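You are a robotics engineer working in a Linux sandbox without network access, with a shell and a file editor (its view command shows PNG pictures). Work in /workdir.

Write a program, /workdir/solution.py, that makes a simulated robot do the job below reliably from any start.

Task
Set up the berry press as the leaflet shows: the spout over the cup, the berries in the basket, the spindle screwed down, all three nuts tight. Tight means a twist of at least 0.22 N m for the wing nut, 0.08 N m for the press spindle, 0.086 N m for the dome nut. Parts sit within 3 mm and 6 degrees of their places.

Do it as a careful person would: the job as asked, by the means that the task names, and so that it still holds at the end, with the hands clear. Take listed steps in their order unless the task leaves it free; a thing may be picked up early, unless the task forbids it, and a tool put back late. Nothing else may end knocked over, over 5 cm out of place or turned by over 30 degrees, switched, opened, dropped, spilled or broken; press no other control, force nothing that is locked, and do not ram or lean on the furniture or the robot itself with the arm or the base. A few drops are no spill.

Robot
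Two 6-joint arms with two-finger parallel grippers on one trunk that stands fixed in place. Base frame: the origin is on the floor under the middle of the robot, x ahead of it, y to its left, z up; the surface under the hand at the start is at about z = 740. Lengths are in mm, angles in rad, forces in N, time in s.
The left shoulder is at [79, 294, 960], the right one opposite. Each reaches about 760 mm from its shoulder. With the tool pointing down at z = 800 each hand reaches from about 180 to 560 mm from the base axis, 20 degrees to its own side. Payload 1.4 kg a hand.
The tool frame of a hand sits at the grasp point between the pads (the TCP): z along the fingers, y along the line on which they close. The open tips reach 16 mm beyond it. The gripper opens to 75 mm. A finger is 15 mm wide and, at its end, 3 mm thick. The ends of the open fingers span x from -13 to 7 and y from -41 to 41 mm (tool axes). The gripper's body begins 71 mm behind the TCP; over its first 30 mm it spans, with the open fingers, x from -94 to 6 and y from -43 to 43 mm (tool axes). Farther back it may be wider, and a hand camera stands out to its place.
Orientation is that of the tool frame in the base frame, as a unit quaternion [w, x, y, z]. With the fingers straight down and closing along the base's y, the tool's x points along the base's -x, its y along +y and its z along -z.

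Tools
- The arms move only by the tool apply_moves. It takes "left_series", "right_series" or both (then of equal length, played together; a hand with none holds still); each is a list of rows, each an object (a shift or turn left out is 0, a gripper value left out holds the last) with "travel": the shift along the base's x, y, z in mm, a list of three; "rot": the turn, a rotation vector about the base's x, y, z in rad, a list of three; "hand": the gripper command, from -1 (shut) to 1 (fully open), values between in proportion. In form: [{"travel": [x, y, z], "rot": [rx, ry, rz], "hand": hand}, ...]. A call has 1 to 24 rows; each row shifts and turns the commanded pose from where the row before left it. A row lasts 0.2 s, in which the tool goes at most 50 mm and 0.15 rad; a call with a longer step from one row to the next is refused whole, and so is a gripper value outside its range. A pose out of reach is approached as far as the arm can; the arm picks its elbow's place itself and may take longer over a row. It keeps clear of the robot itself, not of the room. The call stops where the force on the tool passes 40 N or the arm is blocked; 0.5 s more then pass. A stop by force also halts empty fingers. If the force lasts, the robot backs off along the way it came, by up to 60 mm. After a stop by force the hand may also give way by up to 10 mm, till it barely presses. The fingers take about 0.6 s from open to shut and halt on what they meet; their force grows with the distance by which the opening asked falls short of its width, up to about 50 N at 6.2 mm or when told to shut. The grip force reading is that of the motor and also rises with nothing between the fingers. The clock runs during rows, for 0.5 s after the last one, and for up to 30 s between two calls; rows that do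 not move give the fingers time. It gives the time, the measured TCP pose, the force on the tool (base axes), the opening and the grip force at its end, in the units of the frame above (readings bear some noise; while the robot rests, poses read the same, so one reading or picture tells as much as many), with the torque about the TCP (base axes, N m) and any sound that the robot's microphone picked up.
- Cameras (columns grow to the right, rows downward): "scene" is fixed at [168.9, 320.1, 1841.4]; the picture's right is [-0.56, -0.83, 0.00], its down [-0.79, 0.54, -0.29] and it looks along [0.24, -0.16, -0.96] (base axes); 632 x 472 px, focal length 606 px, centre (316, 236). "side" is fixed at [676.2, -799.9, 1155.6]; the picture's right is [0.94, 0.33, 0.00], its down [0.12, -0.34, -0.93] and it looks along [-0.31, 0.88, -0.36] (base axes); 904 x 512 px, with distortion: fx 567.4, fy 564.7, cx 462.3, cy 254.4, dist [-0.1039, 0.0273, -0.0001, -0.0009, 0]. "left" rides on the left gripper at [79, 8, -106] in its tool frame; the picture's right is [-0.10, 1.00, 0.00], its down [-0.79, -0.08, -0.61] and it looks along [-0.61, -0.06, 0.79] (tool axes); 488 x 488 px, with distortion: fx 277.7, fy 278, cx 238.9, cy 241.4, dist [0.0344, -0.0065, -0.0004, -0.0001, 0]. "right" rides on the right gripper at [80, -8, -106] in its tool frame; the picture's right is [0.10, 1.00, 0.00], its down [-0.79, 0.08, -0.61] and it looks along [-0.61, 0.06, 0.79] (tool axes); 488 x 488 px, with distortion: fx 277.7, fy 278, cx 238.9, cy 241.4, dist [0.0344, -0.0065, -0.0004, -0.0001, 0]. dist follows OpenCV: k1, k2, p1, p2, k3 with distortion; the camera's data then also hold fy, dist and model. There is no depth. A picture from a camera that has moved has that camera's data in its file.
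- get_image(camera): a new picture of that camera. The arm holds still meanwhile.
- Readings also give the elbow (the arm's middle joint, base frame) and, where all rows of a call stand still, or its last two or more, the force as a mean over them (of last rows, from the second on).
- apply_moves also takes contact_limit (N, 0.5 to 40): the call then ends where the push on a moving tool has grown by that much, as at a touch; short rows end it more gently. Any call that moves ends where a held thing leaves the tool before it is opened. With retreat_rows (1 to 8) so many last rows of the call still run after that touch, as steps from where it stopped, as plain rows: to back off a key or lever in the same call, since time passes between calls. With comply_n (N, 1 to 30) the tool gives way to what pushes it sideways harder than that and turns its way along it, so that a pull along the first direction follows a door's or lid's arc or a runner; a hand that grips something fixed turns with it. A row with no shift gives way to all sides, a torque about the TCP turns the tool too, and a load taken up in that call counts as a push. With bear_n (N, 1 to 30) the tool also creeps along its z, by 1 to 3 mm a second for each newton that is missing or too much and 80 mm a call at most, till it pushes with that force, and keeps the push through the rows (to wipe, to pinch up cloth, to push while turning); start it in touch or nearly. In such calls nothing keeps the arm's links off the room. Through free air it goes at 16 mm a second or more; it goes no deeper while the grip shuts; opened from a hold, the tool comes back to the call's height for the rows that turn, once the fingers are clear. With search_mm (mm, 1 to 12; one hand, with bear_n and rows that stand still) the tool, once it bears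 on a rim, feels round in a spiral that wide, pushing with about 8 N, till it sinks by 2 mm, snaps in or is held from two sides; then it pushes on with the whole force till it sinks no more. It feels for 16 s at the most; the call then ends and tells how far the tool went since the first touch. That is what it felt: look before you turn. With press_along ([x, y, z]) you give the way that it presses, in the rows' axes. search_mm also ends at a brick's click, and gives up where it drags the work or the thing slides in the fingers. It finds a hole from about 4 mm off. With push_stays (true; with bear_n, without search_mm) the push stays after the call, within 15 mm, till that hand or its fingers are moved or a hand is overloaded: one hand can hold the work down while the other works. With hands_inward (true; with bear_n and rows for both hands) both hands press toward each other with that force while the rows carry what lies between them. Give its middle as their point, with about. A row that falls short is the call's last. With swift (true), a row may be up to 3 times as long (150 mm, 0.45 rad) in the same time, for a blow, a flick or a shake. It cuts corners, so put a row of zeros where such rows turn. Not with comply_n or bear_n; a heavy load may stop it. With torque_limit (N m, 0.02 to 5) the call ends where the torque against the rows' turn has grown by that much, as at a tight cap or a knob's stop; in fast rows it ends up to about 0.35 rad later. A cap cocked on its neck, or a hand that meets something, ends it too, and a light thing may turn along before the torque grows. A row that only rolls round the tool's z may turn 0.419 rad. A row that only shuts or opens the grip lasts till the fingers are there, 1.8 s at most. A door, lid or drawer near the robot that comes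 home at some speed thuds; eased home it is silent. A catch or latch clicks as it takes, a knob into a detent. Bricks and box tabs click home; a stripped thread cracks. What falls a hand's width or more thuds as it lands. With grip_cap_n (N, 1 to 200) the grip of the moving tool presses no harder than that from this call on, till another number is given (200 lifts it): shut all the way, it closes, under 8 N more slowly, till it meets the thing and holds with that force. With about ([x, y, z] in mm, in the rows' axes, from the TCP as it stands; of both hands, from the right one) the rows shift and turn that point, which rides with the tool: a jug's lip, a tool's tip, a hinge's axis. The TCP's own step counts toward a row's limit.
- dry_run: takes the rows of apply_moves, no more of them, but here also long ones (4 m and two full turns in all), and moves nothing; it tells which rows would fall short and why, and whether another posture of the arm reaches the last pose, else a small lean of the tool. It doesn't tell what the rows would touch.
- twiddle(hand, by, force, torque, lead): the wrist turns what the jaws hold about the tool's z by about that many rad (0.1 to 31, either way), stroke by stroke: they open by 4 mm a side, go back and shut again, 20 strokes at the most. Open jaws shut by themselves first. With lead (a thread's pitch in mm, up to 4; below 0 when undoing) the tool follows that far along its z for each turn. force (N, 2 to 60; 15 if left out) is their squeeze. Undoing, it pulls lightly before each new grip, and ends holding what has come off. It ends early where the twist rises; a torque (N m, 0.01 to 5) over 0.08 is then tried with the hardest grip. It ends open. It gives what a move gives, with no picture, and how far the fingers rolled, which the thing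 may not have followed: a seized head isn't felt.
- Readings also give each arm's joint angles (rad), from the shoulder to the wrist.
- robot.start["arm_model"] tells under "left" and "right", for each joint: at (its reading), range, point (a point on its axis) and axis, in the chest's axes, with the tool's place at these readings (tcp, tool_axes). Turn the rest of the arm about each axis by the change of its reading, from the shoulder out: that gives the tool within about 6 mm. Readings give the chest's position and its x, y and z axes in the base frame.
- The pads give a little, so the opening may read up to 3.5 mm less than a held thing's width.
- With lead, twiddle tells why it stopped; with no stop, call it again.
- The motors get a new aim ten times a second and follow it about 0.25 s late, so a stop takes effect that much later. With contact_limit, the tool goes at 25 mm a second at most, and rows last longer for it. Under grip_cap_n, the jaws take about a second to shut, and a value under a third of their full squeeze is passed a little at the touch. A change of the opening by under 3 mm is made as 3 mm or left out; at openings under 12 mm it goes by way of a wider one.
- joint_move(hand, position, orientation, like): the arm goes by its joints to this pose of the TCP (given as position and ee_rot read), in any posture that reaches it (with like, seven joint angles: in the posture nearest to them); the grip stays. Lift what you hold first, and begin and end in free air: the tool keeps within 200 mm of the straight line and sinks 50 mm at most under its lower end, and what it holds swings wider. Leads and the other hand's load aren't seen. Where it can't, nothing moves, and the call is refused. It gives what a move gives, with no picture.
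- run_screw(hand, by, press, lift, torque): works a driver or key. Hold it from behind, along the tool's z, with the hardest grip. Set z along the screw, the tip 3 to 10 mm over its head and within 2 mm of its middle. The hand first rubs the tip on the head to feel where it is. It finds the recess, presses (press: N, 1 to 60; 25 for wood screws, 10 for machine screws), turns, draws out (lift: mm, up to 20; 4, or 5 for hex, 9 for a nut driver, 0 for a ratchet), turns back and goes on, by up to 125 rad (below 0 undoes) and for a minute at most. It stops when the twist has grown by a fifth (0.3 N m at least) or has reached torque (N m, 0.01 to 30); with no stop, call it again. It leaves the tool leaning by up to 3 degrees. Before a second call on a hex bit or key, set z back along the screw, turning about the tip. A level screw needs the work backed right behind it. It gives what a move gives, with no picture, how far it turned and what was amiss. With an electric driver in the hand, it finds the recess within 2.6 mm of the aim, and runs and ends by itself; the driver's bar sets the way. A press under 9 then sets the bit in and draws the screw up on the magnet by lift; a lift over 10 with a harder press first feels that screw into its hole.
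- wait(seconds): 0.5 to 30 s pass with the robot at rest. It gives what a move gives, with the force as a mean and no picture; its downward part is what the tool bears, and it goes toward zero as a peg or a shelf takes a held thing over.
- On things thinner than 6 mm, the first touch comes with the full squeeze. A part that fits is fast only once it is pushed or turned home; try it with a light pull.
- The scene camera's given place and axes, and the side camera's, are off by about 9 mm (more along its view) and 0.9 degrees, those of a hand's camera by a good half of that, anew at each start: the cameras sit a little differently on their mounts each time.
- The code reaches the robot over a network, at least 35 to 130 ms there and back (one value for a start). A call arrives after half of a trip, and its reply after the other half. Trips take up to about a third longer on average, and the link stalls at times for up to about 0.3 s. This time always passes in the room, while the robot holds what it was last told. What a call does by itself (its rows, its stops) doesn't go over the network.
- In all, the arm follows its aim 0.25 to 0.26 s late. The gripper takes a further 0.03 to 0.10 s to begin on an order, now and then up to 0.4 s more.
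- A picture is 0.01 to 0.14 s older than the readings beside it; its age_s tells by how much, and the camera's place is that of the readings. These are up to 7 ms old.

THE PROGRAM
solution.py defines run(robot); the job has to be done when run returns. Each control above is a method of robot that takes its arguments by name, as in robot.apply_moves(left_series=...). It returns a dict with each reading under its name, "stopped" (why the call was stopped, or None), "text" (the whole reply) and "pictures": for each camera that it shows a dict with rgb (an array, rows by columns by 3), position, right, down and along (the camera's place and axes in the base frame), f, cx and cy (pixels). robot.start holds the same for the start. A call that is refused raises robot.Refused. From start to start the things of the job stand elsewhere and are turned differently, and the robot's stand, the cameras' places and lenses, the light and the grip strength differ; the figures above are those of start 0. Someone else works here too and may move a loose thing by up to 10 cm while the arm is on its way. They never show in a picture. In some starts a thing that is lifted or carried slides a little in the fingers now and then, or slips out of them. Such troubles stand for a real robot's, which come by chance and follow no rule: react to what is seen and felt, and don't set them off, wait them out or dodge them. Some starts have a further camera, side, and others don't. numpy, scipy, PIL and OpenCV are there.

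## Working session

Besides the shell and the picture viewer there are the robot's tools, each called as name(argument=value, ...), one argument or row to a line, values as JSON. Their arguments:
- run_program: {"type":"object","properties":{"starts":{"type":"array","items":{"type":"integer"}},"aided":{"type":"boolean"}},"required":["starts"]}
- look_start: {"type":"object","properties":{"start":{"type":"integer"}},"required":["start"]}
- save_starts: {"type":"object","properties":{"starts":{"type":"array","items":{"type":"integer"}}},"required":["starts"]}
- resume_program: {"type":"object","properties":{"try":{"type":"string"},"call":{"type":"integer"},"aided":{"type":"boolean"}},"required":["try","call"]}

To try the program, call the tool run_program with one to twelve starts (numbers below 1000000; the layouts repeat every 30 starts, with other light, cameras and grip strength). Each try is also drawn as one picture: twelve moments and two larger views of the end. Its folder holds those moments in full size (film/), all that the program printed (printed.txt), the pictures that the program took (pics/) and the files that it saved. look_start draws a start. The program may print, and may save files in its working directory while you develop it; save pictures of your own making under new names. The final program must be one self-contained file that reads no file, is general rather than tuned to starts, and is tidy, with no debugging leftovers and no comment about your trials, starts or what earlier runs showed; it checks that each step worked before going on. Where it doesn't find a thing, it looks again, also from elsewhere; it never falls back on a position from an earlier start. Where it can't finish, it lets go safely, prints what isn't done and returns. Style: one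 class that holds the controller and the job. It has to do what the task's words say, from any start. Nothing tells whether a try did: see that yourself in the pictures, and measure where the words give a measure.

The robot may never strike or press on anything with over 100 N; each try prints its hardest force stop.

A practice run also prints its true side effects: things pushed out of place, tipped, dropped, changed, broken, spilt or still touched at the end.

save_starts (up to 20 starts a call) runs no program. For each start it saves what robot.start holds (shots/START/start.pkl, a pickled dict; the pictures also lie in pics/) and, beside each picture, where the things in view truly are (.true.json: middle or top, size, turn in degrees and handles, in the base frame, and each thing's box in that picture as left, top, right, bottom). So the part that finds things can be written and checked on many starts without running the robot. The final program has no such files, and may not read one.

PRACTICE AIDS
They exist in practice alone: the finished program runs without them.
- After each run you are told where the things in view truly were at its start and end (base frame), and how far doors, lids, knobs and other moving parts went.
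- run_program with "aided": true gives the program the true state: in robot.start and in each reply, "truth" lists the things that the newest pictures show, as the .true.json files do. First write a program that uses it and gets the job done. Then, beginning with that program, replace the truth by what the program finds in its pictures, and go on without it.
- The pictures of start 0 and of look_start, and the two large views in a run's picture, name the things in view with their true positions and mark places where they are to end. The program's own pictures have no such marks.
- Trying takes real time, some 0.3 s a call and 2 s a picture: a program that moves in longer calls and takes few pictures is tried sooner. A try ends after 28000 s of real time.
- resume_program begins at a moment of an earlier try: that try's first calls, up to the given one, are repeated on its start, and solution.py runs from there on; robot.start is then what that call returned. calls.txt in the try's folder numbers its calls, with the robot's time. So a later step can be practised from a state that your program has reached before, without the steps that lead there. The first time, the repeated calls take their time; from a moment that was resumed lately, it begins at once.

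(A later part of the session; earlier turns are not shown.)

run_program(
  starts=[114,115,116,117,118,119,120,121,122,123,124,125],
  aided=true,
)

```text
start 114: the program ran to its end; ended at 1777 s after 976 calls; force stops 0; side effects: bp base is still touched; bp yoke is still touched; picture: runs/050_start114/film.png
truly, at the start (base frame, mm): berry press frame middle [559.0, 107.0, 830.0], turned -177.0 degrees; enamel juice cup middle [458.0, 275.0, 757.0], turned -135.0 degrees; spouted juice pan middle [600.0, 317.0, 750.0], turned -149.0 degrees; grooved drain disc middle [381.0, 320.0, 745.0], turned 87.0 degrees; perforated press basket middle [618.0, 569.0, 774.0], turned -107.0 degrees; muslin berry parcel middle [411.0, 452.0, 761.0], turned -96.0 degrees; pressing plate middle [351.0, 36.0, 756.0], turned 177.0 degrees; press yoke middle [685.0, -325.0, 750.0], turned 115.0 degrees; cross handle middle [425.0, -173.0, 745.0], turned 163.0 degrees; wing nut middle [357.0, 153.0, 750.0], turned -31.0 degrees; wing nut middle [386.0, -277.0, 750.0], turned 170.0 degrees; press spindle middle [417.0, -49.0, 751.0], turned 92.0 degrees; dome nut middle [427.0, -340.0, 750.0], turned -55.0 degrees
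truly, at the end (base frame, mm): berry press frame middle [247.0, 452.0, 816.0], turned 63.0 degrees; enamel juice cup middle [649.0, 352.0, 757.0], turned -153.0 degrees; spouted juice pan middle [238.0, 461.0, 785.0], turned 60.0 degrees; perforated press basket middle [217.0, 470.0, 808.0], turned 32.0 degrees; muslin berry parcel middle [219.0, 467.0, 806.0], turned 74.0 degrees; pressing plate middle [208.0, 471.0, 841.0], turned 0.0 degrees; press yoke middle [201.0, 468.0, 879.0], turned 63.0 degrees; cross handle middle [190.0, 468.0, 918.0], turned 179.0 degrees; wing nut middle [233.0, 538.0, 904.0], turned -48.0 degrees; wing nut middle [160.0, 397.0, 885.0], turned 176.0 degrees; press spindle middle [197.0, 468.0, 894.0], turned 153.0 degrees; dome nut middle [187.0, 468.0, 933.0], turned 77.0 degrees

start 115: the program ran to its end; ended at 434 s after 172 calls; force stops 1, the hardest at 46 N; side effects: none; picture: runs/050_start115/film.png
truly, at the start (base frame, mm): berry press frame middle [576.0, 84.0, 830.0], turned 155.0 degrees; enamel juice cup middle [273.0, 316.0, 757.0], turned -144.0 degrees; spouted juice pan middle [382.0, 469.0, 750.0], turned 15.0 degrees; grooved drain disc middle [262.0, 458.0, 745.0], turned -108.0 degrees; perforated press basket middle [461.0, 322.0, 774.0], turned -138.0 degrees; muslin berry parcel middle [430.0, 591.0, 761.0], turned -91.0 degrees; pressing plate middle [277.0, -230.0, 756.0], turned -20.0 degrees; press yoke middle [526.0, -187.0, 750.0], turned -9.0 degrees; cross handle middle [359.0, 160.0, 745.0], turned 131.0 degrees; wing nut middle [375.0, -83.0, 750.0], turned 127.0 degrees; wing nut middle [233.0, 229.0, 750.0], turned -100.0 degrees; press spindle middle [202.0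, 124.0, 751.0], turned -172.0 degrees; dome nut middle [246.0, -8.0, 750.0], turned 12.0 degrees; spindle holder middle [395.0, 40.0, 753.0], turned -90.0 degrees
truly, at the end (base frame, mm): berry press frame middle [576.0, 84.0, 830.0], turned 155.0 degrees; enamel juice cup middle [420.0, 482.0, 761.0], turned -148.0 degrees; spouted juice pan middle [520.0, 486.0, 750.0], turned -22.0 degrees; grooved drain disc middle [262.0, 458.0, 745.0], turned -108.0 degrees; perforated press basket middle [433.0, 348.0, 774.0], turned -106.0 degrees; muslin berry parcel middle [430.0, 591.0, 761.0], turned -91.0 degrees; pressing plate middle [277.0, -230.0, 756.0], turned -20.0 degrees; press yoke middle [526.0, -187.0, 750.0], turned -9.0 degrees; cross handle middle [359.0, 160.0, 745.0], turned 131.0 degrees; wing nut middle [375.0, -83.0, 750.0], turned 127.0 degrees; wing nut middle [233.0, 229.0, 750.0], turned -100.0 degrees; press spindle middle [202.0, 124.0, 751.0], turned -172.0 degrees; dome nut middle [246.0, -8.0, 750.0], turned 12.0 degrees

start 116: the program ran to its end; ended at 1372 s after 696 calls; force stops 0; side effects: none; picture: runs/050_start116/film.png
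truly, at the start (base frame, mm): berry press frame middle [547.0, 159.0, 830.0], turned 91.0 degrees; enamel juice cup middle [302.0, 78.0, 757.0], turned -133.0 degrees; spouted juice pan middle [575.0, 572.0, 750.0], turned 168.0 degrees; grooved drain disc middle [381.0, 420.0, 745.0], turned -55.0 degrees; perforated press basket middle [489.0, 354.0, 774.0], turned 162.0 degrees; muslin berry parcel middle [444.0, 553.0, 761.0], turned -102.0 degrees; pressing plate middle [319.0, -79.0, 756.0], turned -100.0 degrees; press yoke middle [373.0, 70.0, 750.0], turned 89.0 degrees; cross handle middle [591.0, -126.0, 745.0], turned 7.0 degrees; wing nut middle [306.0, -147.0, 750.0], turned -111.0 degrees; wing nut middle [415.0, -123.0, 750.0], turned 33.0 degrees; press spindle middle [653.0, -216.0, 751.0], turned -43.0 degrees; dome nut middle [306.0, -16.0, 750.0], turned -19.0 degrees; spindle holder middle [495.0, -60.0, 753.0], turned -90.0 degrees
truly, at the end (base frame, mm): berry press frame middle [493.0, 285.0, 830.0], turned 103.0 degrees; enamel juice cup middle [552.0, 296.0, 769.0], turned -74.0 degrees; spouted juice pan middle [476.0, 280.0, 802.0], turned 102.0 degrees; grooved drain disc middle [461.0, 276.0, 801.0], turned -61.0 degrees; perforated press basket middle [461.0, 275.0, 830.0], turned 174.0 degrees; muslin berry parcel middle [460.0, 276.0, 827.0], turned -131.0 degrees; pressing plate middle [461.0, 275.0, 864.0], turned -14.0 degrees; press yoke middle [460.0, 276.0, 902.0], turned 103.0 degrees; cross handle middle [459.0, 276.0, 943.0], turned 11.0 degrees; wing nut middle [443.0, 355.0, 918.0], turned 10.0 degrees; wing nut middle [478.0, 199.0, 918.0], turned 39.0 degrees; press spindle middle [460.0, 276.0, 918.0], turned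 177.0 degrees; dome nut middle [460.0, 276.0, 958.0], turned -21.0 degrees

start 117: the program ran to its end; ended at 1180 s after 604 calls; force stops 0; side effects: none; picture: runs/050_start117/film.png
truly, at the start (base frame, mm): berry press frame middle [388.0, 57.0, 830.0], turned -2.0 degrees; enamel juice cup middle [490.0, 563.0, 757.0], turned 15.0 degrees; spouted juice pan middle [454.0, 273.0, 750.0], turned -130.0 degrees; grooved drain disc middle [327.0, 515.0, 745.0], turned -152.0 degrees; perforated press basket middle [442.0, 409.0, 774.0], turned 70.0 degrees; muslin berry parcel middle [303.0, 332.0, 761.0], turned -108.0 degrees; pressing plate middle [404.0, -325.0, 756.0], turned -12.0 degrees; press yoke middle [612.0, -40.0, 750.0], turned 69.0 degrees; cross handle middle [314.0, -204.0, 745.0], turned 103.0 degrees; wing nut middle [232.0, 85.0, 750.0], turned 80.0 degrees; wing nut middle [223.0, 9.0, 750.0], turned 113.0 degrees; press spindle middle [274.0, -304.0, 751.0], turned -138.0 degrees; dome nut middle [498.0, -92.0, 750.0], turned -29.0 degrees; spindle holder middle [395.0, -110.0, 753.0], turned -90.0 degrees; leaflet middle [663.0, 314.0, 873.0], turned -90.0 degrees
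truly, at the end (base frame, mm): berry press frame middle [388.0, 76.0, 830.0], turned 8.0 degrees; enamel juice cup middle [394.0, 18.0, 769.0], turned -96.0 degrees; spouted juice pan middle [385.0, 94.0, 802.0], turned 8.0 degrees; grooved drain disc middle [382.0, 110.0, 801.0], turned 98.0 degrees; perforated press basket middle [383.0, 109.0, 830.0], turned 63.0 degrees; muslin berry parcel middle [382.0, 112.0, 827.0], turned 170.0 degrees; pressing plate middle [382.0, 109.0, 864.0], turned 56.0 degrees; press yoke middle [384.0, 110.0, 902.0], turned 8.0 degrees; cross handle middle [384.0, 110.0, 943.0], turned -173.0 degrees; wing nut middle [304.0, 99.0, 918.0], turned 110.0 degrees; wing nut middle [463.0, 120.0, 918.0], turned 47.0 degrees; press spindle middle [384.0, 110.0, 918.0], turned -98.0 degrees; dome nut middle [384.0, 110.0, 958.0], turned -91.0 degrees

start 118: the program ran to its end; ended at 1260 s after 626 calls; force stops 0; side effects: none; picture: runs/050_start118/film.png
truly, at the start (base frame, mm): berry press frame middle [407.0, 27.0, 830.0], turned -72.0 degrees; enamel juice cup middle [235.0, 81.0, 757.0], turned -130.0 degrees; spouted juice pan middle [423.0, 237.0, 750.0], turned -78.0 degrees; grooved drain disc middle [518.0, 463.0, 745.0], turned -115.0 degrees; perforated press basket middle [274.0, 387.0, 774.0], turned 15.0 degrees; muslin berry parcel middle [380.0, 394.0, 761.0], turned -55.0 degrees; pressing plate middle [361.0, -286.0, 756.0], turned 172.0 degrees; press yoke middle [583.0, -175.0, 750.0], turned 164.0 degrees; cross handle middle [609.0, -298.0, 745.0], turned 126.0 degrees; wing nut middle [616.0, -15.0, 750.0], turned 49.0 degrees; wing nut middle [471.0, -394.0, 750.0],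 turned -13.0 degrees; press spindle middle [354.0, -389.0, 751.0], turned -103.0 degrees; dome nut middle [287.0, -358.0, 750.0], turned 76.0 degrees; spindle holder middle [445.0, -160.0, 753.0], turned -90.0 degrees; leaflet middle [675.0, 307.0, 873.0], turned -90.0 degrees
truly, at the end (base frame, mm): berry press frame middle [366.0, 16.0, 830.0], turned -97.0 degrees; enamel juice cup middle [306.0, 24.0, 769.0], turned 120.0 degrees; spouted juice pan middle [383.0, 13.0, 802.0], turned -97.0 degrees; grooved drain disc middle [398.0, 11.0, 801.0], turned -137.0 degrees; perforated press basket middle [398.0, 10.0, 830.0], turned -142.0 degrees; muslin berry parcel middle [396.0, 11.0, 827.0], turned -136.0 degrees; pressing plate middle [397.0, 10.0, 864.0], turned -166.0 degrees; press yoke middle [400.0, 12.0, 902.0], turned -97.0 degrees; cross handle middle [400.0, 13.0, 943.0], turned -175.0 degrees; wing nut middle [409.0, 91.0, 918.0], turned 49.0 degrees; wing nut middle [389.0, -68.0, 918.0], turned 31.0 degrees; press spindle middle [400.0, 12.0, 918.0], turned -173.0 degrees; dome nut middle [400.0, 12.0, 958.0], turned 5.0 degrees

start 119: the program ran to its end; ended at 1330 s after 705 calls; force stops 0; side effects: none; picture: runs/050_start119/film.png
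truly, at the start (base frame, mm): berry press frame middle [574.0, -6.0, 830.0], turned -99.0 degrees; enamel juice cup middle [591.0, 438.0, 757.0], turned 113.0 degrees; spouted juice pan middle [590.0, 205.0, 750.0], turned 14.0 degrees; grooved drain disc middle [442.0, 376.0, 745.0], turned 157.0 degrees; perforated press basket middle [688.0, 339.0, 774.0], turned 171.0 degrees; muslin berry parcel middle [535.0, 342.0, 761.0], turned -58.0 degrees; pressing plate middle [511.0, -431.0, 756.0], turned 132.0 degrees; press yoke middle [680.0, -281.0, 750.0], turned 84.0 degrees; cross handle middle [411.0, -248.0, 745.0], turned -141.0 degrees; wing nut middle [406.0, -76.0, 750.0], turned 22.0 degrees; wing nut middle [514.0, -228.0, 750.0], turned -178.0 degrees; press spindle middle [727.0, 107.0, 751.0], turned 133.0 degrees; dome nut middle [522.0, -316.0, 750.0], turned -140.0 degrees; spindle holder middle [595.0, -210.0, 753.0], turned -90.0 degrees
truly, at the end (base frame, mm): berry press frame middle [423.0, 165.0, 830.0], turned -106.0 degrees; enamel juice cup middle [365.0, 181.0, 769.0], turned 93.0 degrees; spouted juice pan middle [439.0, 160.0, 802.0], turned -105.0 degrees; grooved drain disc middle [455.0, 156.0, 801.0], turned 127.0 degrees; perforated press basket middle [455.0, 156.0, 830.0], turned 154.0 degrees; muslin berry parcel middle [454.0, 157.0, 827.0], turned -69.0 degrees; pressing plate middle [455.0, 155.0, 864.0], turned -166.0 degrees; press yoke middle [456.0, 156.0, 902.0], turned 74.0 degrees; cross handle middle [456.0, 156.0, 943.0], turned -107.0 degrees; wing nut middle [434.0, 79.0, 918.0], turned -36.0 degrees; wing nut middle [477.0, 233.0, 918.0], turned -21.0 degrees; press spindle middle [456.0, 156.0, 918.0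], turned 164.0 degrees; dome nut middle [456.0, 156.0, 958.0], turned -169.0 degrees

start 120: the program ran to its end; ended at 1195 s after 602 calls; force stops 0; side effects: none; picture: runs/050_start120/film.png
truly, at the start (base frame, mm): berry press frame middle [458.0, 109.0, 830.0], turned -70.0 degrees; enamel juice cup middle [258.0, 281.0, 757.0], turned 73.0 degrees; spouted juice pan middle [501.0, 332.0, 750.0], turned 98.0 degrees; grooved drain disc middle [366.0, 301.0, 745.0], turned -105.0 degrees; perforated press basket middle [539.0, 494.0, 774.0], turned 32.0 degrees; muslin berry parcel middle [426.0, 480.0, 761.0], turned -101.0 degrees; pressing plate middle [277.0, 123.0, 756.0], turned 58.0 degrees; press yoke middle [358.0, -275.0, 750.0], turned 174.0 degrees; cross handle middle [319.0, -159.0, 745.0], turned 169.0 degrees; wing nut middle [378.0, -60.0, 750.0], turned -11.0 degrees; wing nut middle [517.0, -146.0, 750.0], turned 66.0 degrees; press spindle middle [555.0, -243.0, 751.0], turned -57.0 degrees; dome nut middle [359.0, -394.0, 750.0], turned 3.0 degrees; spindle holder middle [445.0, -110.0, 753.0], turned -90.0 degrees
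truly, at the end (base frame, mm): berry press frame middle [388.0, 198.0, 830.0], turned -46.0 degrees; enamel juice cup middle [347.0, 156.0, 769.0], turned 29.0 degrees; spouted juice pan middle [401.0, 210.0, 802.0], turned -47.0 degrees; grooved drain disc middle [413.0, 220.0, 801.0], turned -76.0 degrees; perforated press basket middle [413.0, 220.0, 830.0], turned -45.0 degrees; muslin berry parcel middle [411.0, 220.0, 827.0], turned -132.0 degrees; pressing plate middle [413.0, 220.0, 864.0], turned 133.0 degrees; press yoke middle [413.0, 222.0, 902.0], turned -46.0 degrees; cross handle middle [413.0, 222.0, 943.0], turned -136.0 degrees; wing nut middle [468.0, 165.0, 918.0], turned -21.0 degrees; wing nut middle [356.0, 279.0, 918.0], turned 56.0 degrees; press spindle middle [413.0, 222.0, 918.0], turned -88.0 degrees; dome nut middle [413.0, 222.0, 958.0], turned -35.0 degrees

start 121: the program ran to its end; ended at 1163 s after 580 calls; force stops 0; side effects: none; picture: runs/050_start121/film.png
truly, at the start (base frame, mm): berry press frame middle [388.0, 328.0, 830.0], turned -34.0 degrees; enamel juice cup middle [431.0, 530.0, 757.0], turned 21.0 degrees; spouted juice pan middle [210.0, 476.0, 750.0], turned -176.0 degrees; grooved drain disc middle [8.0, 528.0, 745.0], turned 61.0 degrees; perforated press basket middle [193.0, 705.0, 774.0], turned 21.0 degrees; muslin berry parcel middle [120.0, 571.0, 761.0], turned -9.0 degrees; pressing plate middle [346.0, 101.0, 756.0], turned -149.0 degrees; press yoke middle [684.0, 191.0, 750.0], turned -32.0 degrees; cross handle middle [599.0, 143.0, 745.0], turned -49.0 degrees; wing nut middle [787.0, 359.0, 750.0], turned 35.0 degrees; wing nut middle [477.0, 37.0, 750.0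], turned -112.0 degrees; press spindle middle [630.0, 503.0, 751.0], turned 114.0 degrees; dome nut middle [616.0, -67.0, 750.0], turned -160.0 degrees; spindle holder middle [534.0, 237.0, 753.0], turned -45.0 degrees; leaflet middle [430.0, 742.0, 873.0], turned -45.0 degrees
truly, at the end (base frame, mm): berry press frame middle [388.0, 328.0, 830.0], turned -34.0 degrees; enamel juice cup middle [354.0, 278.0, 769.0], turned 30.0 degrees; spouted juice pan middle [398.0, 343.0, 802.0], turned -35.0 degrees; perforated press basket middle [406.0, 355.0, 830.0], turned -90.0 degrees; muslin berry parcel middle [403.0, 354.0, 827.0], turned -44.0 degrees; pressing plate middle [405.0, 354.0, 864.0], turned -108.0 degrees; press yoke middle [408.0, 356.0, 902.0], turned -34.0 degrees; cross handle middle [409.0, 356.0, 943.0], turned -36.0 degrees; wing nut middle [341.0, 401.0, 918.0], turned 20.0 degrees; wing nut middle [473.0, 311.0, 918.0], turned -8.0 degrees; press spindle middle [408.0, 356.0, 918.0], turned -170.0 degrees; dome nut middle [408.0, 356.0, 958.0], turned -177.0 degrees; leaflet middle [430.0, 742.0, 873.0], turned -45.0 degrees

start 122: the program ran to its end; ended at 1204 s after 599 calls; force stops 0; side effects: none; picture: runs/050_start122/film.png
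truly, at the start (base frame, mm): berry press frame middle [371.0, 111.0, 830.0], turned -101.0 degrees; enamel juice cup middle [205.0, 83.0, 757.0], turned -124.0 degrees; spouted juice pan middle [459.0, 321.0, 750.0], turned -63.0 degrees; grooved drain disc middle [383.0, 641.0, 745.0], turned -137.0 degrees; perforated press basket middle [435.0, 497.0, 774.0], turned 37.0 degrees; muslin berry parcel middle [291.0, 440.0, 761.0], turned -57.0 degrees; pressing plate middle [260.0, -339.0, 756.0], turned -51.0 degrees; press yoke middle [563.0, -130.0, 750.0], turned 172.0 degrees; cross handle middle [387.0, -325.0, 745.0], turned 87.0 degrees; wing nut middle [353.0, -132.0, 750.0], turned -68.0 degrees; wing nut middle [255.0, -107.0, 750.0], turned 120.0 degrees; press spindle middle [304.0, -206.0, 751.0], turned -58.0 degrees; dome nut middle [539.0, 5.0, 750.0], turned 69.0 degrees; spindle holder middle [395.0, -60.0, 753.0], turned -90.0 degrees; leaflet middle [675.0, 249.0, 873.0], turned -91.0 degrees
truly, at the end (base frame, mm): berry press frame middle [371.0, 111.0, 830.0], turned -101.0 degrees; enamel juice cup middle [313.0, 122.0, 769.0], turned -119.0 degrees; spouted juice pan middle [388.0, 108.0, 802.0], turned -101.0 degrees; grooved drain disc middle [404.0, 104.0, 801.0], turned 122.0 degrees; perforated press basket middle [404.0, 104.0, 830.0], turned -96.0 degrees; muslin berry parcel middle [404.0, 107.0, 827.0], turned -126.0 degrees; pressing plate middle [404.0, 104.0, 864.0], turned -77.0 degrees; press yoke middle [405.0, 105.0, 902.0], turned -101.0 degrees; cross handle middle [405.0, 104.0, 943.0], turned 79.0 degrees; wing nut middle [420.0, 183.0, 918.0], turned -29.0 degrees; wing nut middle [389.0, 26.0, 918.0],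 turned 45.0 degrees; press spindle middle [405.0, 105.0, 918.0], turned -128.0 degrees; dome nut middle [405.0, 105.0, 958.0], turned 62.0 degrees; spindle holder middle [395.0, -60.0, 753.0], turned -90.0 degrees

start 123: the program ran to its end; ended at 1134 s after 567 calls; force stops 0; side effects: none; picture: runs/050_start123/film.png
truly, at the start (base frame, mm): berry press frame middle [349.0, 38.0, 830.0], turned -3.0 degrees; enamel juice cup middle [533.0, 85.0, 757.0], turned -149.0 degrees; spouted juice pan middle [486.0, 301.0, 750.0], turned -91.0 degrees; grooved drain disc middle [346.0, 197.0, 745.0], turned 151.0 degrees; perforated press basket middle [282.0, 436.0, 774.0], turned -135.0 degrees; muslin berry parcel middle [468.0, 419.0, 761.0], turned -73.0 degrees; pressing plate middle [450.0, -276.0, 756.0], turned 24.0 degrees; press yoke middle [547.0, -153.0, 750.0], turned 107.0 degrees; cross handle middle [637.0, 37.0, 745.0], turned 99.0 degrees; wing nut middle [590.0, -360.0, 750.0], turned 31.0 degrees; wing nut middle [252.0, -229.0, 750.0], turned -120.0 degrees; press spindle middle [680.0, -113.0, 751.0], turned 18.0 degrees; dome nut middle [378.0, -286.0, 750.0], turned 36.0 degrees; spindle holder middle [445.0, -110.0, 753.0], turned -90.0 degrees
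truly, at the end (base frame, mm): berry press frame middle [349.0, 38.0, 830.0], turned -3.0 degrees; enamel juice cup middle [344.0, -20.0, 769.0], turned 149.0 degrees; spouted juice pan middle [349.0, 56.0, 802.0], turned -2.0 degrees; grooved drain disc middle [349.0, 72.0, 801.0], turned 92.0 degrees; perforated press basket middle [348.0, 72.0, 830.0], turned 163.0 degrees; muslin berry parcel middle [347.0, 74.0, 827.0], turned -120.0 degrees; pressing plate middle [347.0, 71.0, 864.0], turned 82.0 degrees; press yoke middle [351.0, 73.0, 902.0], turned 177.0 degrees; cross handle middle [351.0, 73.0, 943.0], turned 85.0 degrees; wing nut middle [271.0, 77.0, 918.0], turned 51.0 degrees; wing nut middle [430.0, 68.0, 918.0], turned -39.0 degrees; press spindle middle [351.0, 73.0, 918.0], turned -149.0 degrees; dome nut middle [351.0, 73.0, 958.0], turned 2.0 degrees

start 124: the program ran to its end; ended at 1254 s after 624 calls; force stops 0; side effects: none; picture: runs/050_start124/film.png
truly, at the start (base frame, mm): berry press frame middle [505.0, 56.0, 830.0], turned -102.0 degrees; enamel juice cup middle [302.0, 175.0, 757.0], turned 83.0 degrees; spouted juice pan middle [490.0, 283.0, 750.0], turned -2.0 degrees; grooved drain disc middle [534.0, 488.0, 745.0], turned 160.0 degrees; perforated press basket middle [376.0, 268.0, 774.0], turned -31.0 degrees; muslin berry parcel middle [423.0, 437.0, 761.0], turned -68.0 degrees; pressing plate middle [324.0, 39.0, 756.0], turned 138.0 degrees; press yoke middle [701.0, -91.0, 750.0], turned 63.0 degrees; cross handle middle [424.0, -381.0, 745.0], turned 86.0 degrees; wing nut middle [321.0, -105.0, 750.0], turned 95.0 degrees; wing nut middle [331.0, -58.0, 750.0], turned 0.0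 degrees; press spindle middle [486.0, -234.0, 751.0], turned -112.0 degrees; dome nut middle [374.0, -145.0, 750.0], turned 107.0 degrees; spindle holder middle [495.0, -110.0, 753.0], turned -90.0 degrees
truly, at the end (base frame, mm): berry press frame middle [371.0, 210.0, 830.0], turned -47.0 degrees; enamel juice cup middle [330.0, 169.0, 769.0], turned 168.0 degrees; spouted juice pan middle [386.0, 222.0, 802.0], turned -46.0 degrees; grooved drain disc middle [398.0, 233.0, 801.0], turned 170.0 degrees; perforated press basket middle [398.0, 232.0, 830.0], turned 24.0 degrees; muslin berry parcel middle [396.0, 231.0, 827.0], turned -58.0 degrees; pressing plate middle [397.0, 232.0, 864.0], turned -152.0 degrees; press yoke middle [396.0, 234.0, 902.0], turned -47.0 degrees; cross handle middle [395.0, 234.0, 943.0], turned -142.0 degrees; wing nut middle [451.0, 175.0, 918.0], turned 157.0 degrees; wing nut middle [341.0, 292.0, 918.0], turned -24.0 degrees; press spindle middle [396.0, 234.0, 918.0], turned -120.0 degrees; dome nut middle [396.0, 234.0, 958.0], turned 86.0 degrees

start 125: the program ran to its end; ended at 2361 s after 1318 calls; force stops 0; side effects: none; picture: runs/050_start125/film.png
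truly, at the start (base frame, mm): berry press frame middle [396.0, 73.0, 830.0], turned 22.0 degrees; enamel juice cup middle [252.0, 350.0, 757.0], turned -45.0 degrees; spouted juice pan middle [386.0, 298.0, 750.0], turned -99.0 degrees; grooved drain disc middle [209.0, 75.0, 745.0], turned -50.0 degrees; perforated press basket middle [449.0, 420.0, 774.0], turned 164.0 degrees; muslin berry parcel middle [398.0, 511.0, 761.0], turned -61.0 degrees; pressing plate middle [218.0, -265.0, 756.0], turned -132.0 degrees; press yoke middle [642.0, -202.0, 750.0], turned 20.0 degrees; cross handle middle [284.0, -158.0, 745.0], turned 113.0 degrees; wing nut middle [616.0, -68.0, 750.0], turned 72.0 degrees; wing nut middle [301.0, -400.0, 750.0], turned 69.0 degrees; press spindle middle [208.0, -16.0, 751.0], turned 133.0 degrees; dome nut middle [381.0, -276.0, 750.0], turned 105.0 degrees; spindle holder middle [395.0, -110.0, 753.0], turned -90.0 degrees; leaflet middle [675.0, 336.0, 873.0], turned -90.0 degrees
truly, at the end (base frame, mm): berry press frame middle [364.0, 110.0, 830.0], turned 8.0 degrees; enamel juice cup middle [373.0, 50.0, 769.0], turned 156.0 degrees; spouted juice pan middle [361.0, 127.0, 802.0], turned 7.0 degrees; grooved drain disc middle [359.0, 142.0, 801.0], turned -133.0 degrees; perforated press basket middle [359.0, 141.0, 830.0], turned 155.0 degrees; muslin berry parcel middle [357.0, 144.0, 827.0], turned -130.0 degrees; pressing plate middle [358.0, 141.0, 864.0], turned 145.0 degrees; press yoke middle [360.0, 144.0, 902.0], turned 8.0 degrees; cross handle middle [284.0, -158.0, 745.0], turned 113.0 degrees; wing nut middle [438.0, 154.0, 918.0], turned 48.0 degrees; wing nut middle [280.0, 133.0, 918.0], turned -121.0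 degrees; press spindle middle [262.0, -35.0, 751.0], turned 33.0 degrees; dome nut middle [381.0, -276.0, 750.0], turned 105.0 degrees
```

```bash
cd /workdir; for s in 114 115 116 117 118 119 120 121 122 123 124 125; do echo "== $s"; grep -E "Trouble|LOST|RECAL|SLID|UNLOCK|!!|CRASH|Not done|fell short" runs/050_start$s/out.txt | cut -c1-170 | head -24; done
```

```text
== 114
   RECAL [ 0.77  1.05  0.11 -0.06  0.65 -0.18]
Trouble: the fingers missed the pan
   RECAL [  0.43 -14.79   5.34  -0.66   0.16  -0.09]
   RECAL [-1.69  1.37 -0.3  -0.11 -0.1  -0.75]
   SLID [ 5.37 -2.06 -7.59  0.27 -1.54  0.  ]
Trouble: the fingers missed the plate
Trouble: the fingers missed the plate
   RECAL [-1.64 -2.69  1.65  0.39 -0.16 -1.9 ]
   RECAL [ 0.15  0.85 -0.47 -0.3  -0.03  1.47]
   SLID [ 4.45 -3.09 -6.02 -0.4   0.32  0.  ]
   RECAL [-1.53  0.58 -2.85  0.21  0.55 -0.01]
   SLID [ 1.22 -3.14 -5.07 -0.02 -0.43 -0.14]
   !! call 401 apply_moves stopped: stopped in row 16 (left hand): the torque grew by the amount asked; the commanded pose is now the measured one
   !! call 411 apply_moves stopped: stopped in row 15 (left hand): the torque grew by the amount asked; the commanded pose is now the measured one
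   !! call 443 apply_moves stopped: stopped in row 13 (left hand): the torque grew by the amount asked; the commanded pose is now the measured one
Trouble: the fingers missed the wing 1
   !! call 466 apply_moves stopped: stopped in row 3 (left hand): the torque grew by the amount asked; the commanded pose is now the measured one
   !! call 471 apply_moves stopped: stopped in row 3 (left hand): the torque grew by the amount asked; the commanded pose is now the measured one
Trouble: the wing 2 does not go in
   !! call 613 apply_moves stopped: stopped in row 16 (left hand): the torque grew by the amount asked; the commanded pose is now the measured one
   !! call 622 apply_moves stopped: stopped in row 5 (left hand): the torque grew by the amount asked; the commanded pose is now the measured one
Trouble: the fingers missed the wing 2
   !! call 662 apply_moves stopped: stopped in row 8 (left hand): the torque grew by the amount asked; the commanded pose is now the measured one
   !! call 736 apply_moves stopped: stopped in row 15 (left hand): the torque grew by the amount asked; the commanded pose is now the measured one
== 115
   RECAL [-13.16   5.07 -17.88   0.39   4.18  -0.13]
   !! call 78 apply_moves stopped: stopped in row 5 (left hand): the force on the tool passed its limit at 46 N (the readings are from after the stop); the commanded pose
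Trouble: the left arm was stopped: stopped in row 5 (left hand): the force on the tool passed its limit at 46 N (the readings are from after the stop); the commanded pose
   fell short [ 4.13  8.25 36.87  1.73 -1.59  0.29] [-0.47  0.88  1.26  0.84  1.49 -0.41]
   fell short [ 4.13  8.36 36.81  1.71 -1.71  0.4 ] [-0.47  0.87  1.27  0.84  1.49 -0.41]
   fell short [ 4.43  8.13 36.76  1.79 -1.83  0.53] [-0.47  0.87  1.27  0.83  1.49 -0.41]
Trouble: the left arm fell short
   fell short [ 2.29  9.74 35.3   2.15 -1.42 -0.02] [-0.45  0.87  1.27  0.82  1.63  0.1 ]
   fell short [ 2.19  9.95 35.5   2.16 -1.42 -0.02] [-0.46  0.87  1.27  0.82  1.63  0.1 ]
   fell short [ 2.39  9.73 35.44  2.18 -1.53 -0.02] [-0.45  0.87  1.27  0.82  1.63  0.1 ]
Trouble: the left arm fell short
   fell short [17.11  3.36 36.43  0.8  -4.76 -0.02] [-0.46  0.97  1.09  0.9   1.71  0.63]
   fell short [20.18  5.75 29.97  1.29 -5.53 -0.27] [-0.46  0.98  1.11  0.87  1.71  0.62]
Trouble: the pan is not where it was
Trouble: the pan is not where it was
Trouble: the pan is not where it was
Trouble: the pan is not where it was
Trouble: the pan is not where it was
Not done: pan, disc, basket, berries, plate, yoke, wing 1, wing 2, spindle, handle, dome (8 tries failed).
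== 116
   SLID [ 0.52 -0.22  6.8  -0.39 -5.96 -0.  ]
   SLID [-5.42 -0.46  2.2  -0.65  5.62 -0.06]
Trouble: the cup does not go in
   SLID [-0.12 -2.55 -0.45 -2.09 -1.28 -0.01]
   !! call 377 apply_moves stopped: stopped in row 5 (left hand): the torque grew by the amount asked; the commanded pose is now the measured one
   !! call 478 apply_moves stopped: stopped in row 11 (left hand): the torque grew by the amount asked; the commanded pose is now the measured one
   !! call 569 apply_moves stopped: stopped in row 3 (left hand): the torque grew by the amount asked; the commanded pose is now the measured one
   !! call 574 apply_moves stopped: stopped in row 2 (left hand): the torque grew by the amount asked; the commanded pose is now the measured one
   !! call 684 apply_moves stopped: stopped in row 15 (left hand): the torque grew by the amount asked; the commanded pose is now the measured one
== 117
Trouble: no clear way for the left arm
   !! call 294 apply_moves stopped: stopped in row 12 (left hand): the torque grew by the amount asked; the commanded pose is now the measured one
   !! call 407 apply_moves stopped: stopped in row 3 (left hand): the torque grew by the amount asked; the commanded pose is now the measured one
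   !! call 479 apply_moves stopped: stopped in row 6 (left hand): the torque grew by the amount asked; the commanded pose is now the measured one
Trouble: the handle is not where it was
   !! call 594 apply_moves stopped: stopped in row 5 (left hand): the torque grew by the amount asked; the commanded pose is now the measured one
== 118
   !! call 290 apply_moves stopped: stopped in row 3 (left hand): the torque grew by the amount asked; the commanded pose is now the measured one
   !! call 392 apply_moves stopped: stopped in row 11 (right hand): the torque grew by the amount asked; the commanded pose is now the measured one
   SLID [ 2.71  3.63 -5.66  1.07 -0.81 -0.  ]
   !! call 496 apply_moves stopped: stopped in row 7 (left hand): the torque grew by the amount asked; the commanded pose is now the measured one
   !! call 614 apply_moves stopped: stopped in row 4 (left hand): the torque grew by the amount asked; the commanded pose is now the measured one
== 119
   RECAL [ 0.05  0.73  3.78  0.36 -0.03 -0.03]
   !! call 388 apply_moves stopped: stopped in row 9 (left hand): the torque grew by the amount asked; the commanded pose is now the measured one
   !! call 392 apply_moves stopped: stopped in row 4 (left hand): the torque grew by the amount asked; the commanded pose is now the measured one
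   !! call 492 apply_moves stopped: stopped in row 9 (left hand): the torque grew by the amount asked; the commanded pose is now the measured one
   !! call 496 apply_moves stopped: stopped in row 4 (left hand): the torque grew by the amount asked; the commanded pose is now the measured one
   SLID [ 19.46   3.23   3.51   6.06 -23.7   -0.37]
   SLID [ 1.46 -0.54 -2.12 -0.24  0.6  -0.  ]
   !! call 576 apply_moves stopped: stopped in row 18 (left hand): the torque grew by the amount asked; the commanded pose is now the measured one
   !! call 584 apply_moves stopped: stopped in row 2 (left hand): the torque grew by the amount asked; the commanded pose is now the measured one
   !! call 694 apply_moves stopped: stopped in row 5 (left hand): the torque grew by the amount asked; the commanded pose is now the measured one
== 120
   RECAL [ 0.4  -0.44  0.09 -1.54 -2.04 -0.15]
   RECAL [-0.09  0.42 -0.5  -0.55  0.27  0.23]
   RECAL [-1.75 -5.02  1.28 -0.25  0.52  0.18]
   !! call 297 apply_moves stopped: stopped in row 5 (left hand): the torque grew by the amount asked; the commanded pose is now the measured one
   !! call 401 apply_moves stopped: stopped in row 11 (left hand): the torque grew by the amount asked; the commanded pose is now the measured one
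   !! call 485 apply_moves stopped: stopped in row 6 (left hand): the torque grew by the amount asked; the commanded pose is now the measured one
   !! call 591 apply_moves stopped: stopped in row 7 (left hand): the torque grew by the amount asked; the commanded pose is now the measured one
== 121
   RECAL [ 0.44  0.1   0.75 -0.02 -2.18 -0.06]
Trouble: the disc is not where it was
   SLID [-3.44  2.88  5.63  0.36 -0.33  0.  ]
   !! call 289 apply_moves stopped: stopped in row 11 (left hand): the torque grew by the amount asked; the commanded pose is now the measured one
   !! call 389 apply_moves stopped: stopped in row 12 (left hand): the torque grew by the amount asked; the commanded pose is now the measured one
   !! call 475 apply_moves stopped: stopped in row 6 (left hand): the torque grew by the amount asked; the commanded pose is now the measured one
   !! call 570 apply_moves stopped: stopped in row 5 (left hand): the torque grew by the amount asked; the commanded pose is now the measured one
== 122
   RECAL [ 1.58  3.22 -2.77  0.3   0.07  0.3 ]
Trouble: the cup is not where it was
Trouble: the cup is not where it was
   !! call 78 apply_moves stopped: stopped in row 4 (left hand): the held thing left the tool; the commanded pose is now the measured one
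Trouble: the left arm was stopped: stopped in row 4 (left hand): the held thing left the tool; the commanded pose is now the measured one
LOST pan [472.09 326.9  780.2 ]
   !! call 297 apply_moves stopped: stopped in row 11 (left hand): the torque grew by the amount asked; the commanded pose is now the measured one
   !! call 399 apply_moves stopped: stopped in row 3 (left hand): the torque grew by the amount asked; the commanded pose is now the measured one
   !! call 483 apply_moves stopped: stopped in row 15 (left hand): the torque grew by the amount asked; the commanded pose is now the measured one
   !! call 582 apply_moves stopped: stopped in row 3 (left hand): the torque grew by the amount asked; the commanded pose is now the measured one
   !! call 590 apply_moves stopped: stopped in row 3 (left hand): the torque grew by the amount asked; the commanded pose is now the measured one
== 123
   SLID [ 4.    0.73 -0.12 -1.94 -1.27 -0.02]
   !! call 249 apply_moves stopped: stopped in row 16 (left hand): the torque grew by the amount asked; the commanded pose is now the measured one
   !! call 258 apply_moves stopped: stopped in row 2 (left hand): the torque grew by the amount asked; the commanded pose is now the measured one
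   !! call 360 apply_moves stopped: stopped in row 11 (left hand): the torque grew by the amount asked; the commanded pose is now the measured one
   SLID [-0.83  0.33 -3.58 -3.36  7.93 -0.06]
   !! call 458 apply_moves stopped: stopped in row 9 (left hand): the torque grew by the amount asked; the commanded pose is now the measured one
   !! call 554 apply_moves stopped: stopped in row 16 (left hand): the torque grew by the amount asked; the commanded pose is now the measured one
== 124
   RECAL [-0.14 -0.63 -1.63 -0.34  0.73 -0.17]
Trouble: the pan is not where it was
   !! call 318 apply_moves stopped: stopped in row 12 (left hand): the torque grew by the amount asked; the commanded pose is now the measured one
   !! call 421 apply_moves stopped: stopped in row 10 (left hand): the torque grew by the amount asked; the commanded pose is now the measured one
   RECAL [-10.24   7.09   3.86   1.34   0.11   1.12]
   SLID [ -5.93 -14.02  -0.75 -19.95   8.41   0.09]
   SLID [ 4.09 15.22  6.12 19.49 -5.72  0.06]
   !! call 506 apply_moves stopped: stopped in row 6 (left hand): the torque grew by the amount asked; the commanded pose is now the measured one
   !! call 613 apply_moves stopped: stopped in row 4 (left hand): the torque grew by the amount asked; the commanded pose is now the measured one
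== 125
   RECAL [ 0.02 -0.39  0.05 -0.54  0.45 -0.11]
   SLID [ 3.02  2.13  0.4  -1.17 -2.1  -0.03]
Trouble: the disc is not where it was
Trouble: the disc is not where it was
   RECAL [-1.85  0.8   3.24  0.36  0.52 -0.17]
   !! call 341 apply_moves stopped: stopped in row 16 (left hand): the torque grew by the amount asked; the commanded pose is now the measured one
   !! call 345 apply_moves stopped: stopped in row 2 (left hand): the torque grew by the amount asked; the commanded pose is now the measured one
   !! call 355 apply_moves stopped: stopped in row 2 (left hand): the torque grew by the amount asked; the commanded pose is now the measured one
   !! call 460 apply_moves stopped: stopped in row 5 (left hand): the torque grew by the amount asked; the commanded pose is now the measured one
Trouble: the spindle could not be brought to the frame
Trouble: the spindle could not be brought to the frame
Trouble: the spindle could not be brought to the frame
Trouble: the spindle could not be brought to the frame
Trouble: the spindle could not be brought to the frame
Trouble: the spindle could not be brought to the frame
Trouble: the spindle could not be brought to the frame
Trouble: the spindle could not be brought to the frame
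Not done: spindle, handle, dome (8 tries failed).
```

View /workdir/runs/050_start114/film.png

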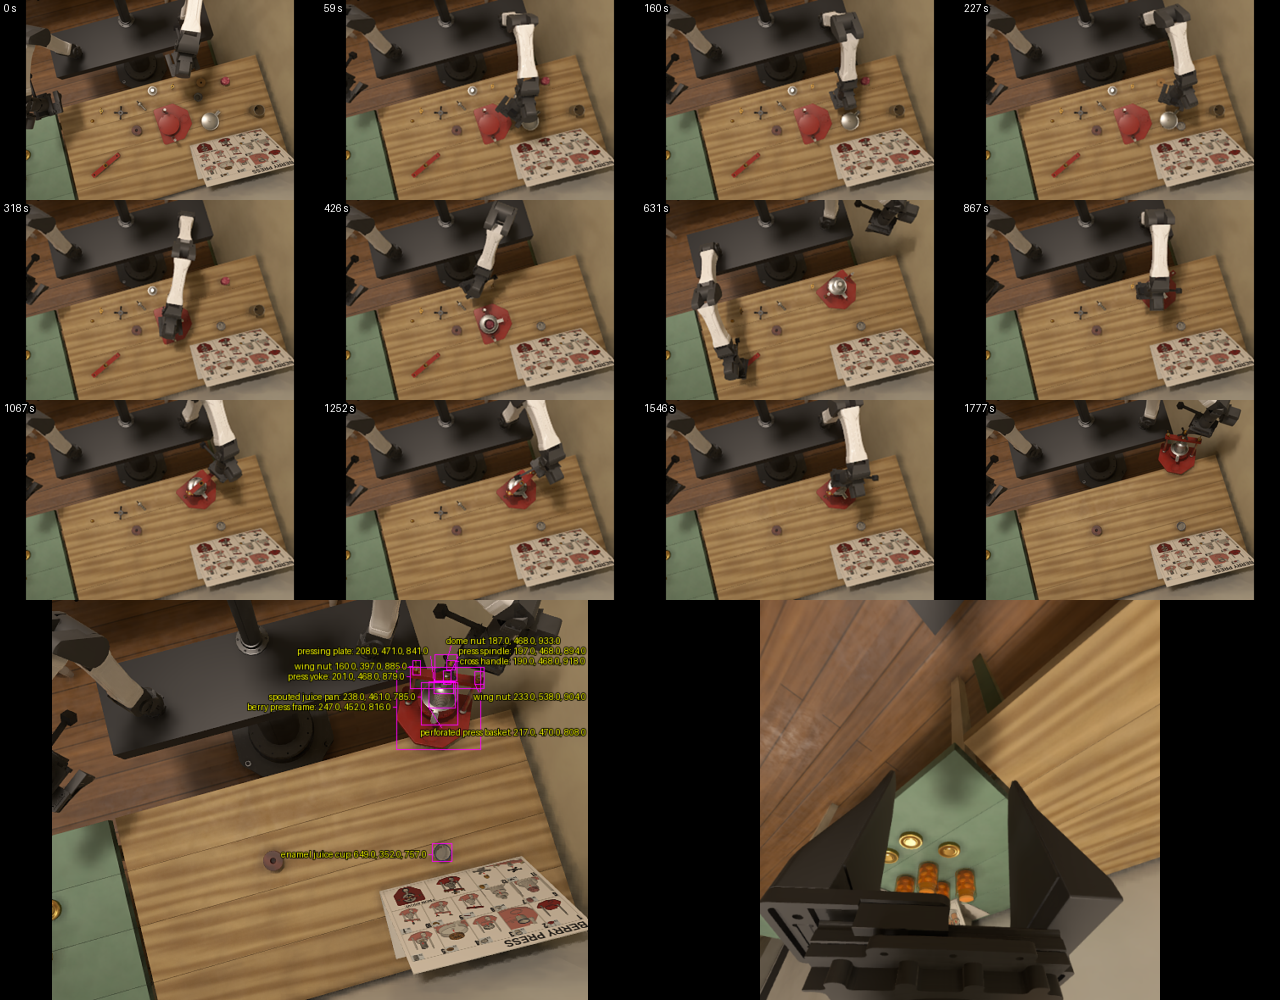

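```bash
cd /workdir && head -120 runs/050_start114/out.txt | cut -c1-200
```

```text
   find frame 5.1 frame  [555.04  72.95]
   find leaflet 5.1 leaflet  [809.32 361.71]
   find frame 5.1 frame same [555.13  73.04]
   find leaflet 5.1 leaflet same [809.43 361.88]
   find berries 1.4 berries  [402.92 458.72]
   find yoke 4.2 yoke  [ 680.21 -332.73]
   find handle 1.4 handle  [ 415.41 -177.53]
   find pan 2.9 pan  [602.9  306.08]
   find holder 0.5 holder  [ 538.25 -113.79]
   find cup 1.5 cup  [449.53 277.12]
   find dome 1.4 dome  [ 417.22 -348.37]
   find plate 1.5 plate  [341.48  35.16]
   find disc 0.9 disc  [371.75 323.48]
   find basket 1.3 basket  [613.85 575.85]
   find spindle 1.5 spindle  [437.6  -29.09]
   find basket 0.6 None  [ 538.81 -108.6 ]
mount 0.8189156491639987
mount 0.7940954806319203
   find frame 1.8 frame same [536.68  80.14]
   see 0013 frame share 0.74 chi 3.3 [-10.87  13.08 -21.53   2.54   3.35  -1.08] 
   find frame 3.6 frame same [571.78  73.24]
   see 0015 frame share 0.77 chi 3.5 [ 4.42  3.19 -0.43  0.15 -0.31  0.29] 
   find frame 5.2 frame same [562.39  71.65]
   see 0018 frame share 0.75 chi 3.2 [-4.2   1.13 -2.92  0.29  0.24 -0.08] 
CAL [ 0.28 -1.16 -0.8  -1.69 -0.1   1.76  0.47 -0.1   0.06 -0.13] [567.33  70.24  -3.09]
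   find frame 3.1 frame same [572.65  77.33]
   hunt 0.52 0.53
   see 0021 frame share 0.52 chi 3.5 [ 4.52  2.92 10.2  -0.05 -1.89 -1.68] 
   find frame 5.1 frame same [565.84  72.72]
   see 0023 frame share 0.73 chi 23.3 [ 0.87  8.34 -0.99  1.04 -0.26 -1.24] 
   find frame 0.3 frame  [560.38  63.12]
CAL [-1.83 -0.35  0.96  1.35 -1.95 -1.64  0.53  0.17 -0.06 -0.07] [561.02  60.62  -3.12]
LOOK right [ 331.32 -234.96 1084.42] 88.0 {'holder': np.float64(0.5), 'leaflet': 3.0, 'cup': np.float64(1.5), 'pan': 1.5, 'disc': np.float64(0.9), 'basket': np.float64(1.3), 'berries': np.float64(1.4)
   find frame 2.0 frame same [564.64  52.86]
   see 0028 frame share 0.60 chi 10.3 [ 3.59 -7.15 -5.93 -1.   -0.12 -0.38] 
   find holder 3.9 holder same [ 542.39 -123.96]
   see 0028 holder share 0.88 chi 0.5 [-0.81 -0.43 -1.26 -0.08  0.19 -0.01] 
   find yoke 3.6 yoke same [ 674.61 -343.33]
   see 0028 yoke share 0.88 chi 0.3 [-11.35   1.62  -0.03  -0.02  -0.02  -1.56] 
   find handle 5.2 handle same [ 420.01 -183.31]
   see 0028 handle share 0.85 chi 0.2 [-1.49  6.49 -0.24 -0.03  0.05 -1.86] 
   find pan 3.1 pan same [617.64 283.61]
   see 0028 pan share 0.60 chi 0.3 [ 8.95 -9.69 -0.6  -0.04  0.   -0.29] 
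   find pan 0.2 None  [ 935.98 -480.86]
   find plate 3.6 plate same [353.64  28.15]
   see 0028 plate share 0.71 chi 0.6 [ 6.07  4.28 -1.13 -0.13 -0.02  0.03] 
   find dome 4.8 dome same [ 417.2  -349.93]
   see 0028 dome share 0.70 chi 0.3 [-6.06 10.87 -0.21  0.02 -0.    0.01] 
   find wing 3.2 wing 1  [ 377.88 -285.64]
   see 0028 wing 1 share 0.71 chi 0.1 [-0.18 -0.66 -0.16  0.02  0.03  2.47] 
   find spindle 4.1 spindle same [448.99 -45.8 ]
   see 0028 spindle share 0.60 chi 0.5 [ 5.25 -4.59 -0.04 -0.   -0.01 -6.26] 
LOOK left [ 295.58  251.25 1075.16] 113.2 {'leaflet': 3.0, 'cup': np.float64(1.5), 'disc': np.float64(0.9), 'basket': np.float64(1.3), 'berries': np.float64(1.4), 'wing 1': np.float64(3.2), 'wing 2': 
   find leaflet 0.3 leaflet same [818.44 336.28]
   find berries 3.8 berries same [420.26 440.24]
   see 0031 berries share 0.60 chi 0.3 [11.24 -6.3  -0.11 -0.02  0.01 -0.02] 
   find pan 4.1 pan same [612.95 283.94]
   see 0031 pan share 0.66 chi 1.3 [-4.47 -1.01 -1.73  0.08  0.24 -0.47] 
   find cup 4.9 cup same [462.89 259.09]
   see 0031 cup share 0.81 chi 0.2 [ 7.44 -5.69  0.38 -0.01 -0.12 -0.01] 
   find disc 5.1 disc same [386.95 306.53]
   see 0031 disc share 0.68 chi 0.2 [-0.36 -0.31 -0.5  -0.03  0.07  0.03] 
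   find basket 2.2 basket same [631.75 550.28]
   see 0031 basket share 0.70 chi 0.7 [ 12.11 -13.1   -1.01  -0.06   0.14  -0.08] 
LOOK right [ 259.5  -435.   1057.45] 125.9 {'leaflet': np.float64(3.3), 'basket': np.float64(3.5), 'wing 1': np.float64(3.2), 'wing 2': 0.0}
   find frame 2.2 frame same [556.85  55.7 ]
   see 0034 frame share 0.67 chi 2.3 [-3.48  0.06 -3.4  -0.18  0.15  0.11] 
   find handle 3.6 handle same [ 418.68 -181.57]
   see 0034 handle share 0.79 chi 0.7 [-1.72  0.79 -0.45  0.01  0.09  0.26] 
   find holder 1.5 holder same [ 540.96 -120.96]
   see 0034 holder share 0.87 chi 1.0 [-2.5   1.79 -1.21  0.06  0.18 -0.02] 
   find yoke 3.7 yoke same [ 675.72 -339.21]
   see 0034 yoke share 0.87 chi 1.2 [ 0.21  2.44  0.38 -0.04 -0.08  0.39] 
   find pan 0.4 pan same [611.  285.2]
   find wing 4.9 wing 1 same [ 379.62 -283.55]
   see 0034 wing 1 share 0.73 chi 0.6 [-0.04  0.79 -0.2   0.03  0.08 -0.71] 
   find cup 0.7 cup same [462.35 263.15]
   see 0034 cup share 0.80 chi 0.2 [-0.72  0.68  0.9   0.08 -0.01  0.04] 
   find dome 5.0 dome same [ 419.85 -348.13]
   see 0034 dome share 0.74 chi 0.1 [ 0.69  0.18  0.11  0.   -0.04 -0.  ] 
   find plate 0.9 plate same [350.88  28.03]
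   see 0034 plate share 0.67 chi 1.1 [-3.21 -0.36 -0.94 -0.05  0.18  0.02] 
   find spindle 2.4 spindle same [445.91 -39.19]
   see 0034 spindle share 0.58 chi 0.9 [-2.88  0.64 -0.57  0.04  0.16 -0.07] 
   find basket 0.5 basket same [628.16 552.72]
   see 0034 basket share 0.65 chi 0.5 [-3.29  0.34 -1.51 -0.06  0.1   0.11] 
   find basket 0.2 None  [598.41 224.91]
   find basket 0.3 None  [448.2  -61.55]
LOOK left [ 106.62  426.44 1083.91] 139.7 {'leaflet': np.float64(3.3), 'wing 2': 0.0}
   find frame 3.5 frame same [547.48  73.86]
   see 0037 frame share 0.75 chi 5.3 [-1.67  0.63 -7.06  0.47  0.28 -0.12] 
   find leaflet 1.4 leaflet same [818.97 341.9 ]
   find holder 1.3 holder same [ 539.76 -115.61]
   see 0037 holder share 0.88 chi 2.0 [-1.31  1.99 -4.25  0.29  0.15 -0.02] 
   find berries 3.2 berries same [427.06 441.45]
   see 0037 berries share 0.68 chi 0.7 [ 2.73  0.63  1.14  0.06 -0.19 -0.08] 
   find yoke 2.3 yoke same [ 664.76 -318.51]
   see 0037 yoke share 0.74 chi 1.7 [ 0.42  3.01 -4.57  0.28  0.1   0.15] 
   find pan 4.2 pan same [616.71 287.81]
   see 0037 pan share 0.64 chi 1.1 [-0.28  2.83 -1.09  0.18  0.09  0.  ] 
   find disc 3.2 disc same [393.34 308.02]
   see 0037 disc share 0.74 chi 0.8 [ 2.06  1.91  0.05  0.14 -0.08  0.08] 
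   find cup 2.5 cup same [468.23 261.8 ]
   see 0037 cup share 0.79 chi 1.1 [ 2.13  2.39  0.84  0.15 -0.16 -0.05] 
   find wing 2.6 wing 2  [364.02 143.17]
   see 0037 wing 2 share 0.70 chi 0.0 [ 0.19 -0.19 -0.16  0.02  0.01 -0.25] 
   find plate 0.4 plate same [354.27  26.24]
   find basket 1.7 basket same [637.85 552.69]
   see 0037 basket share 0.69 chi 0.2 [ 1.21  0.95 -0.06  0.06  0.02  0.03] 
LOOK left [ 234.53   56.52 1000.16] 150.3 {'wing 2': np.float64(2.6)}
   find frame 1.7 frame same [563.42  55.51]
   see 0039 frame share 0.82 chi 4.0 [-0.4  -4.13 -0.   -0.26  0.   -0.16] 
   find handle 4.2 handle same [ 422.82 -189.08]
   see 0039 handle share 0.73 chi 5.1 [-0.53 -4.86  2.88 -0.42 -0.07  0.24] 
   find holder 0.4 holder same [ 545.67 -126.18]
   find pan 0.1 pan same [614.9  287.77]
   find cup 2.9 cup same [465.78 263.75]
   see 0039 cup share 0.82 chi 0.9 [ 0.24  1.87  0.87  0.13 -0.04  0.06] 
   find plate 5.1 plate same [353.28  24.87]
   see 0039 plate share 0.76 chi 1.6 [-1.26 -3.08  0.33 -0.14  0.04 -0.2 ] 
```

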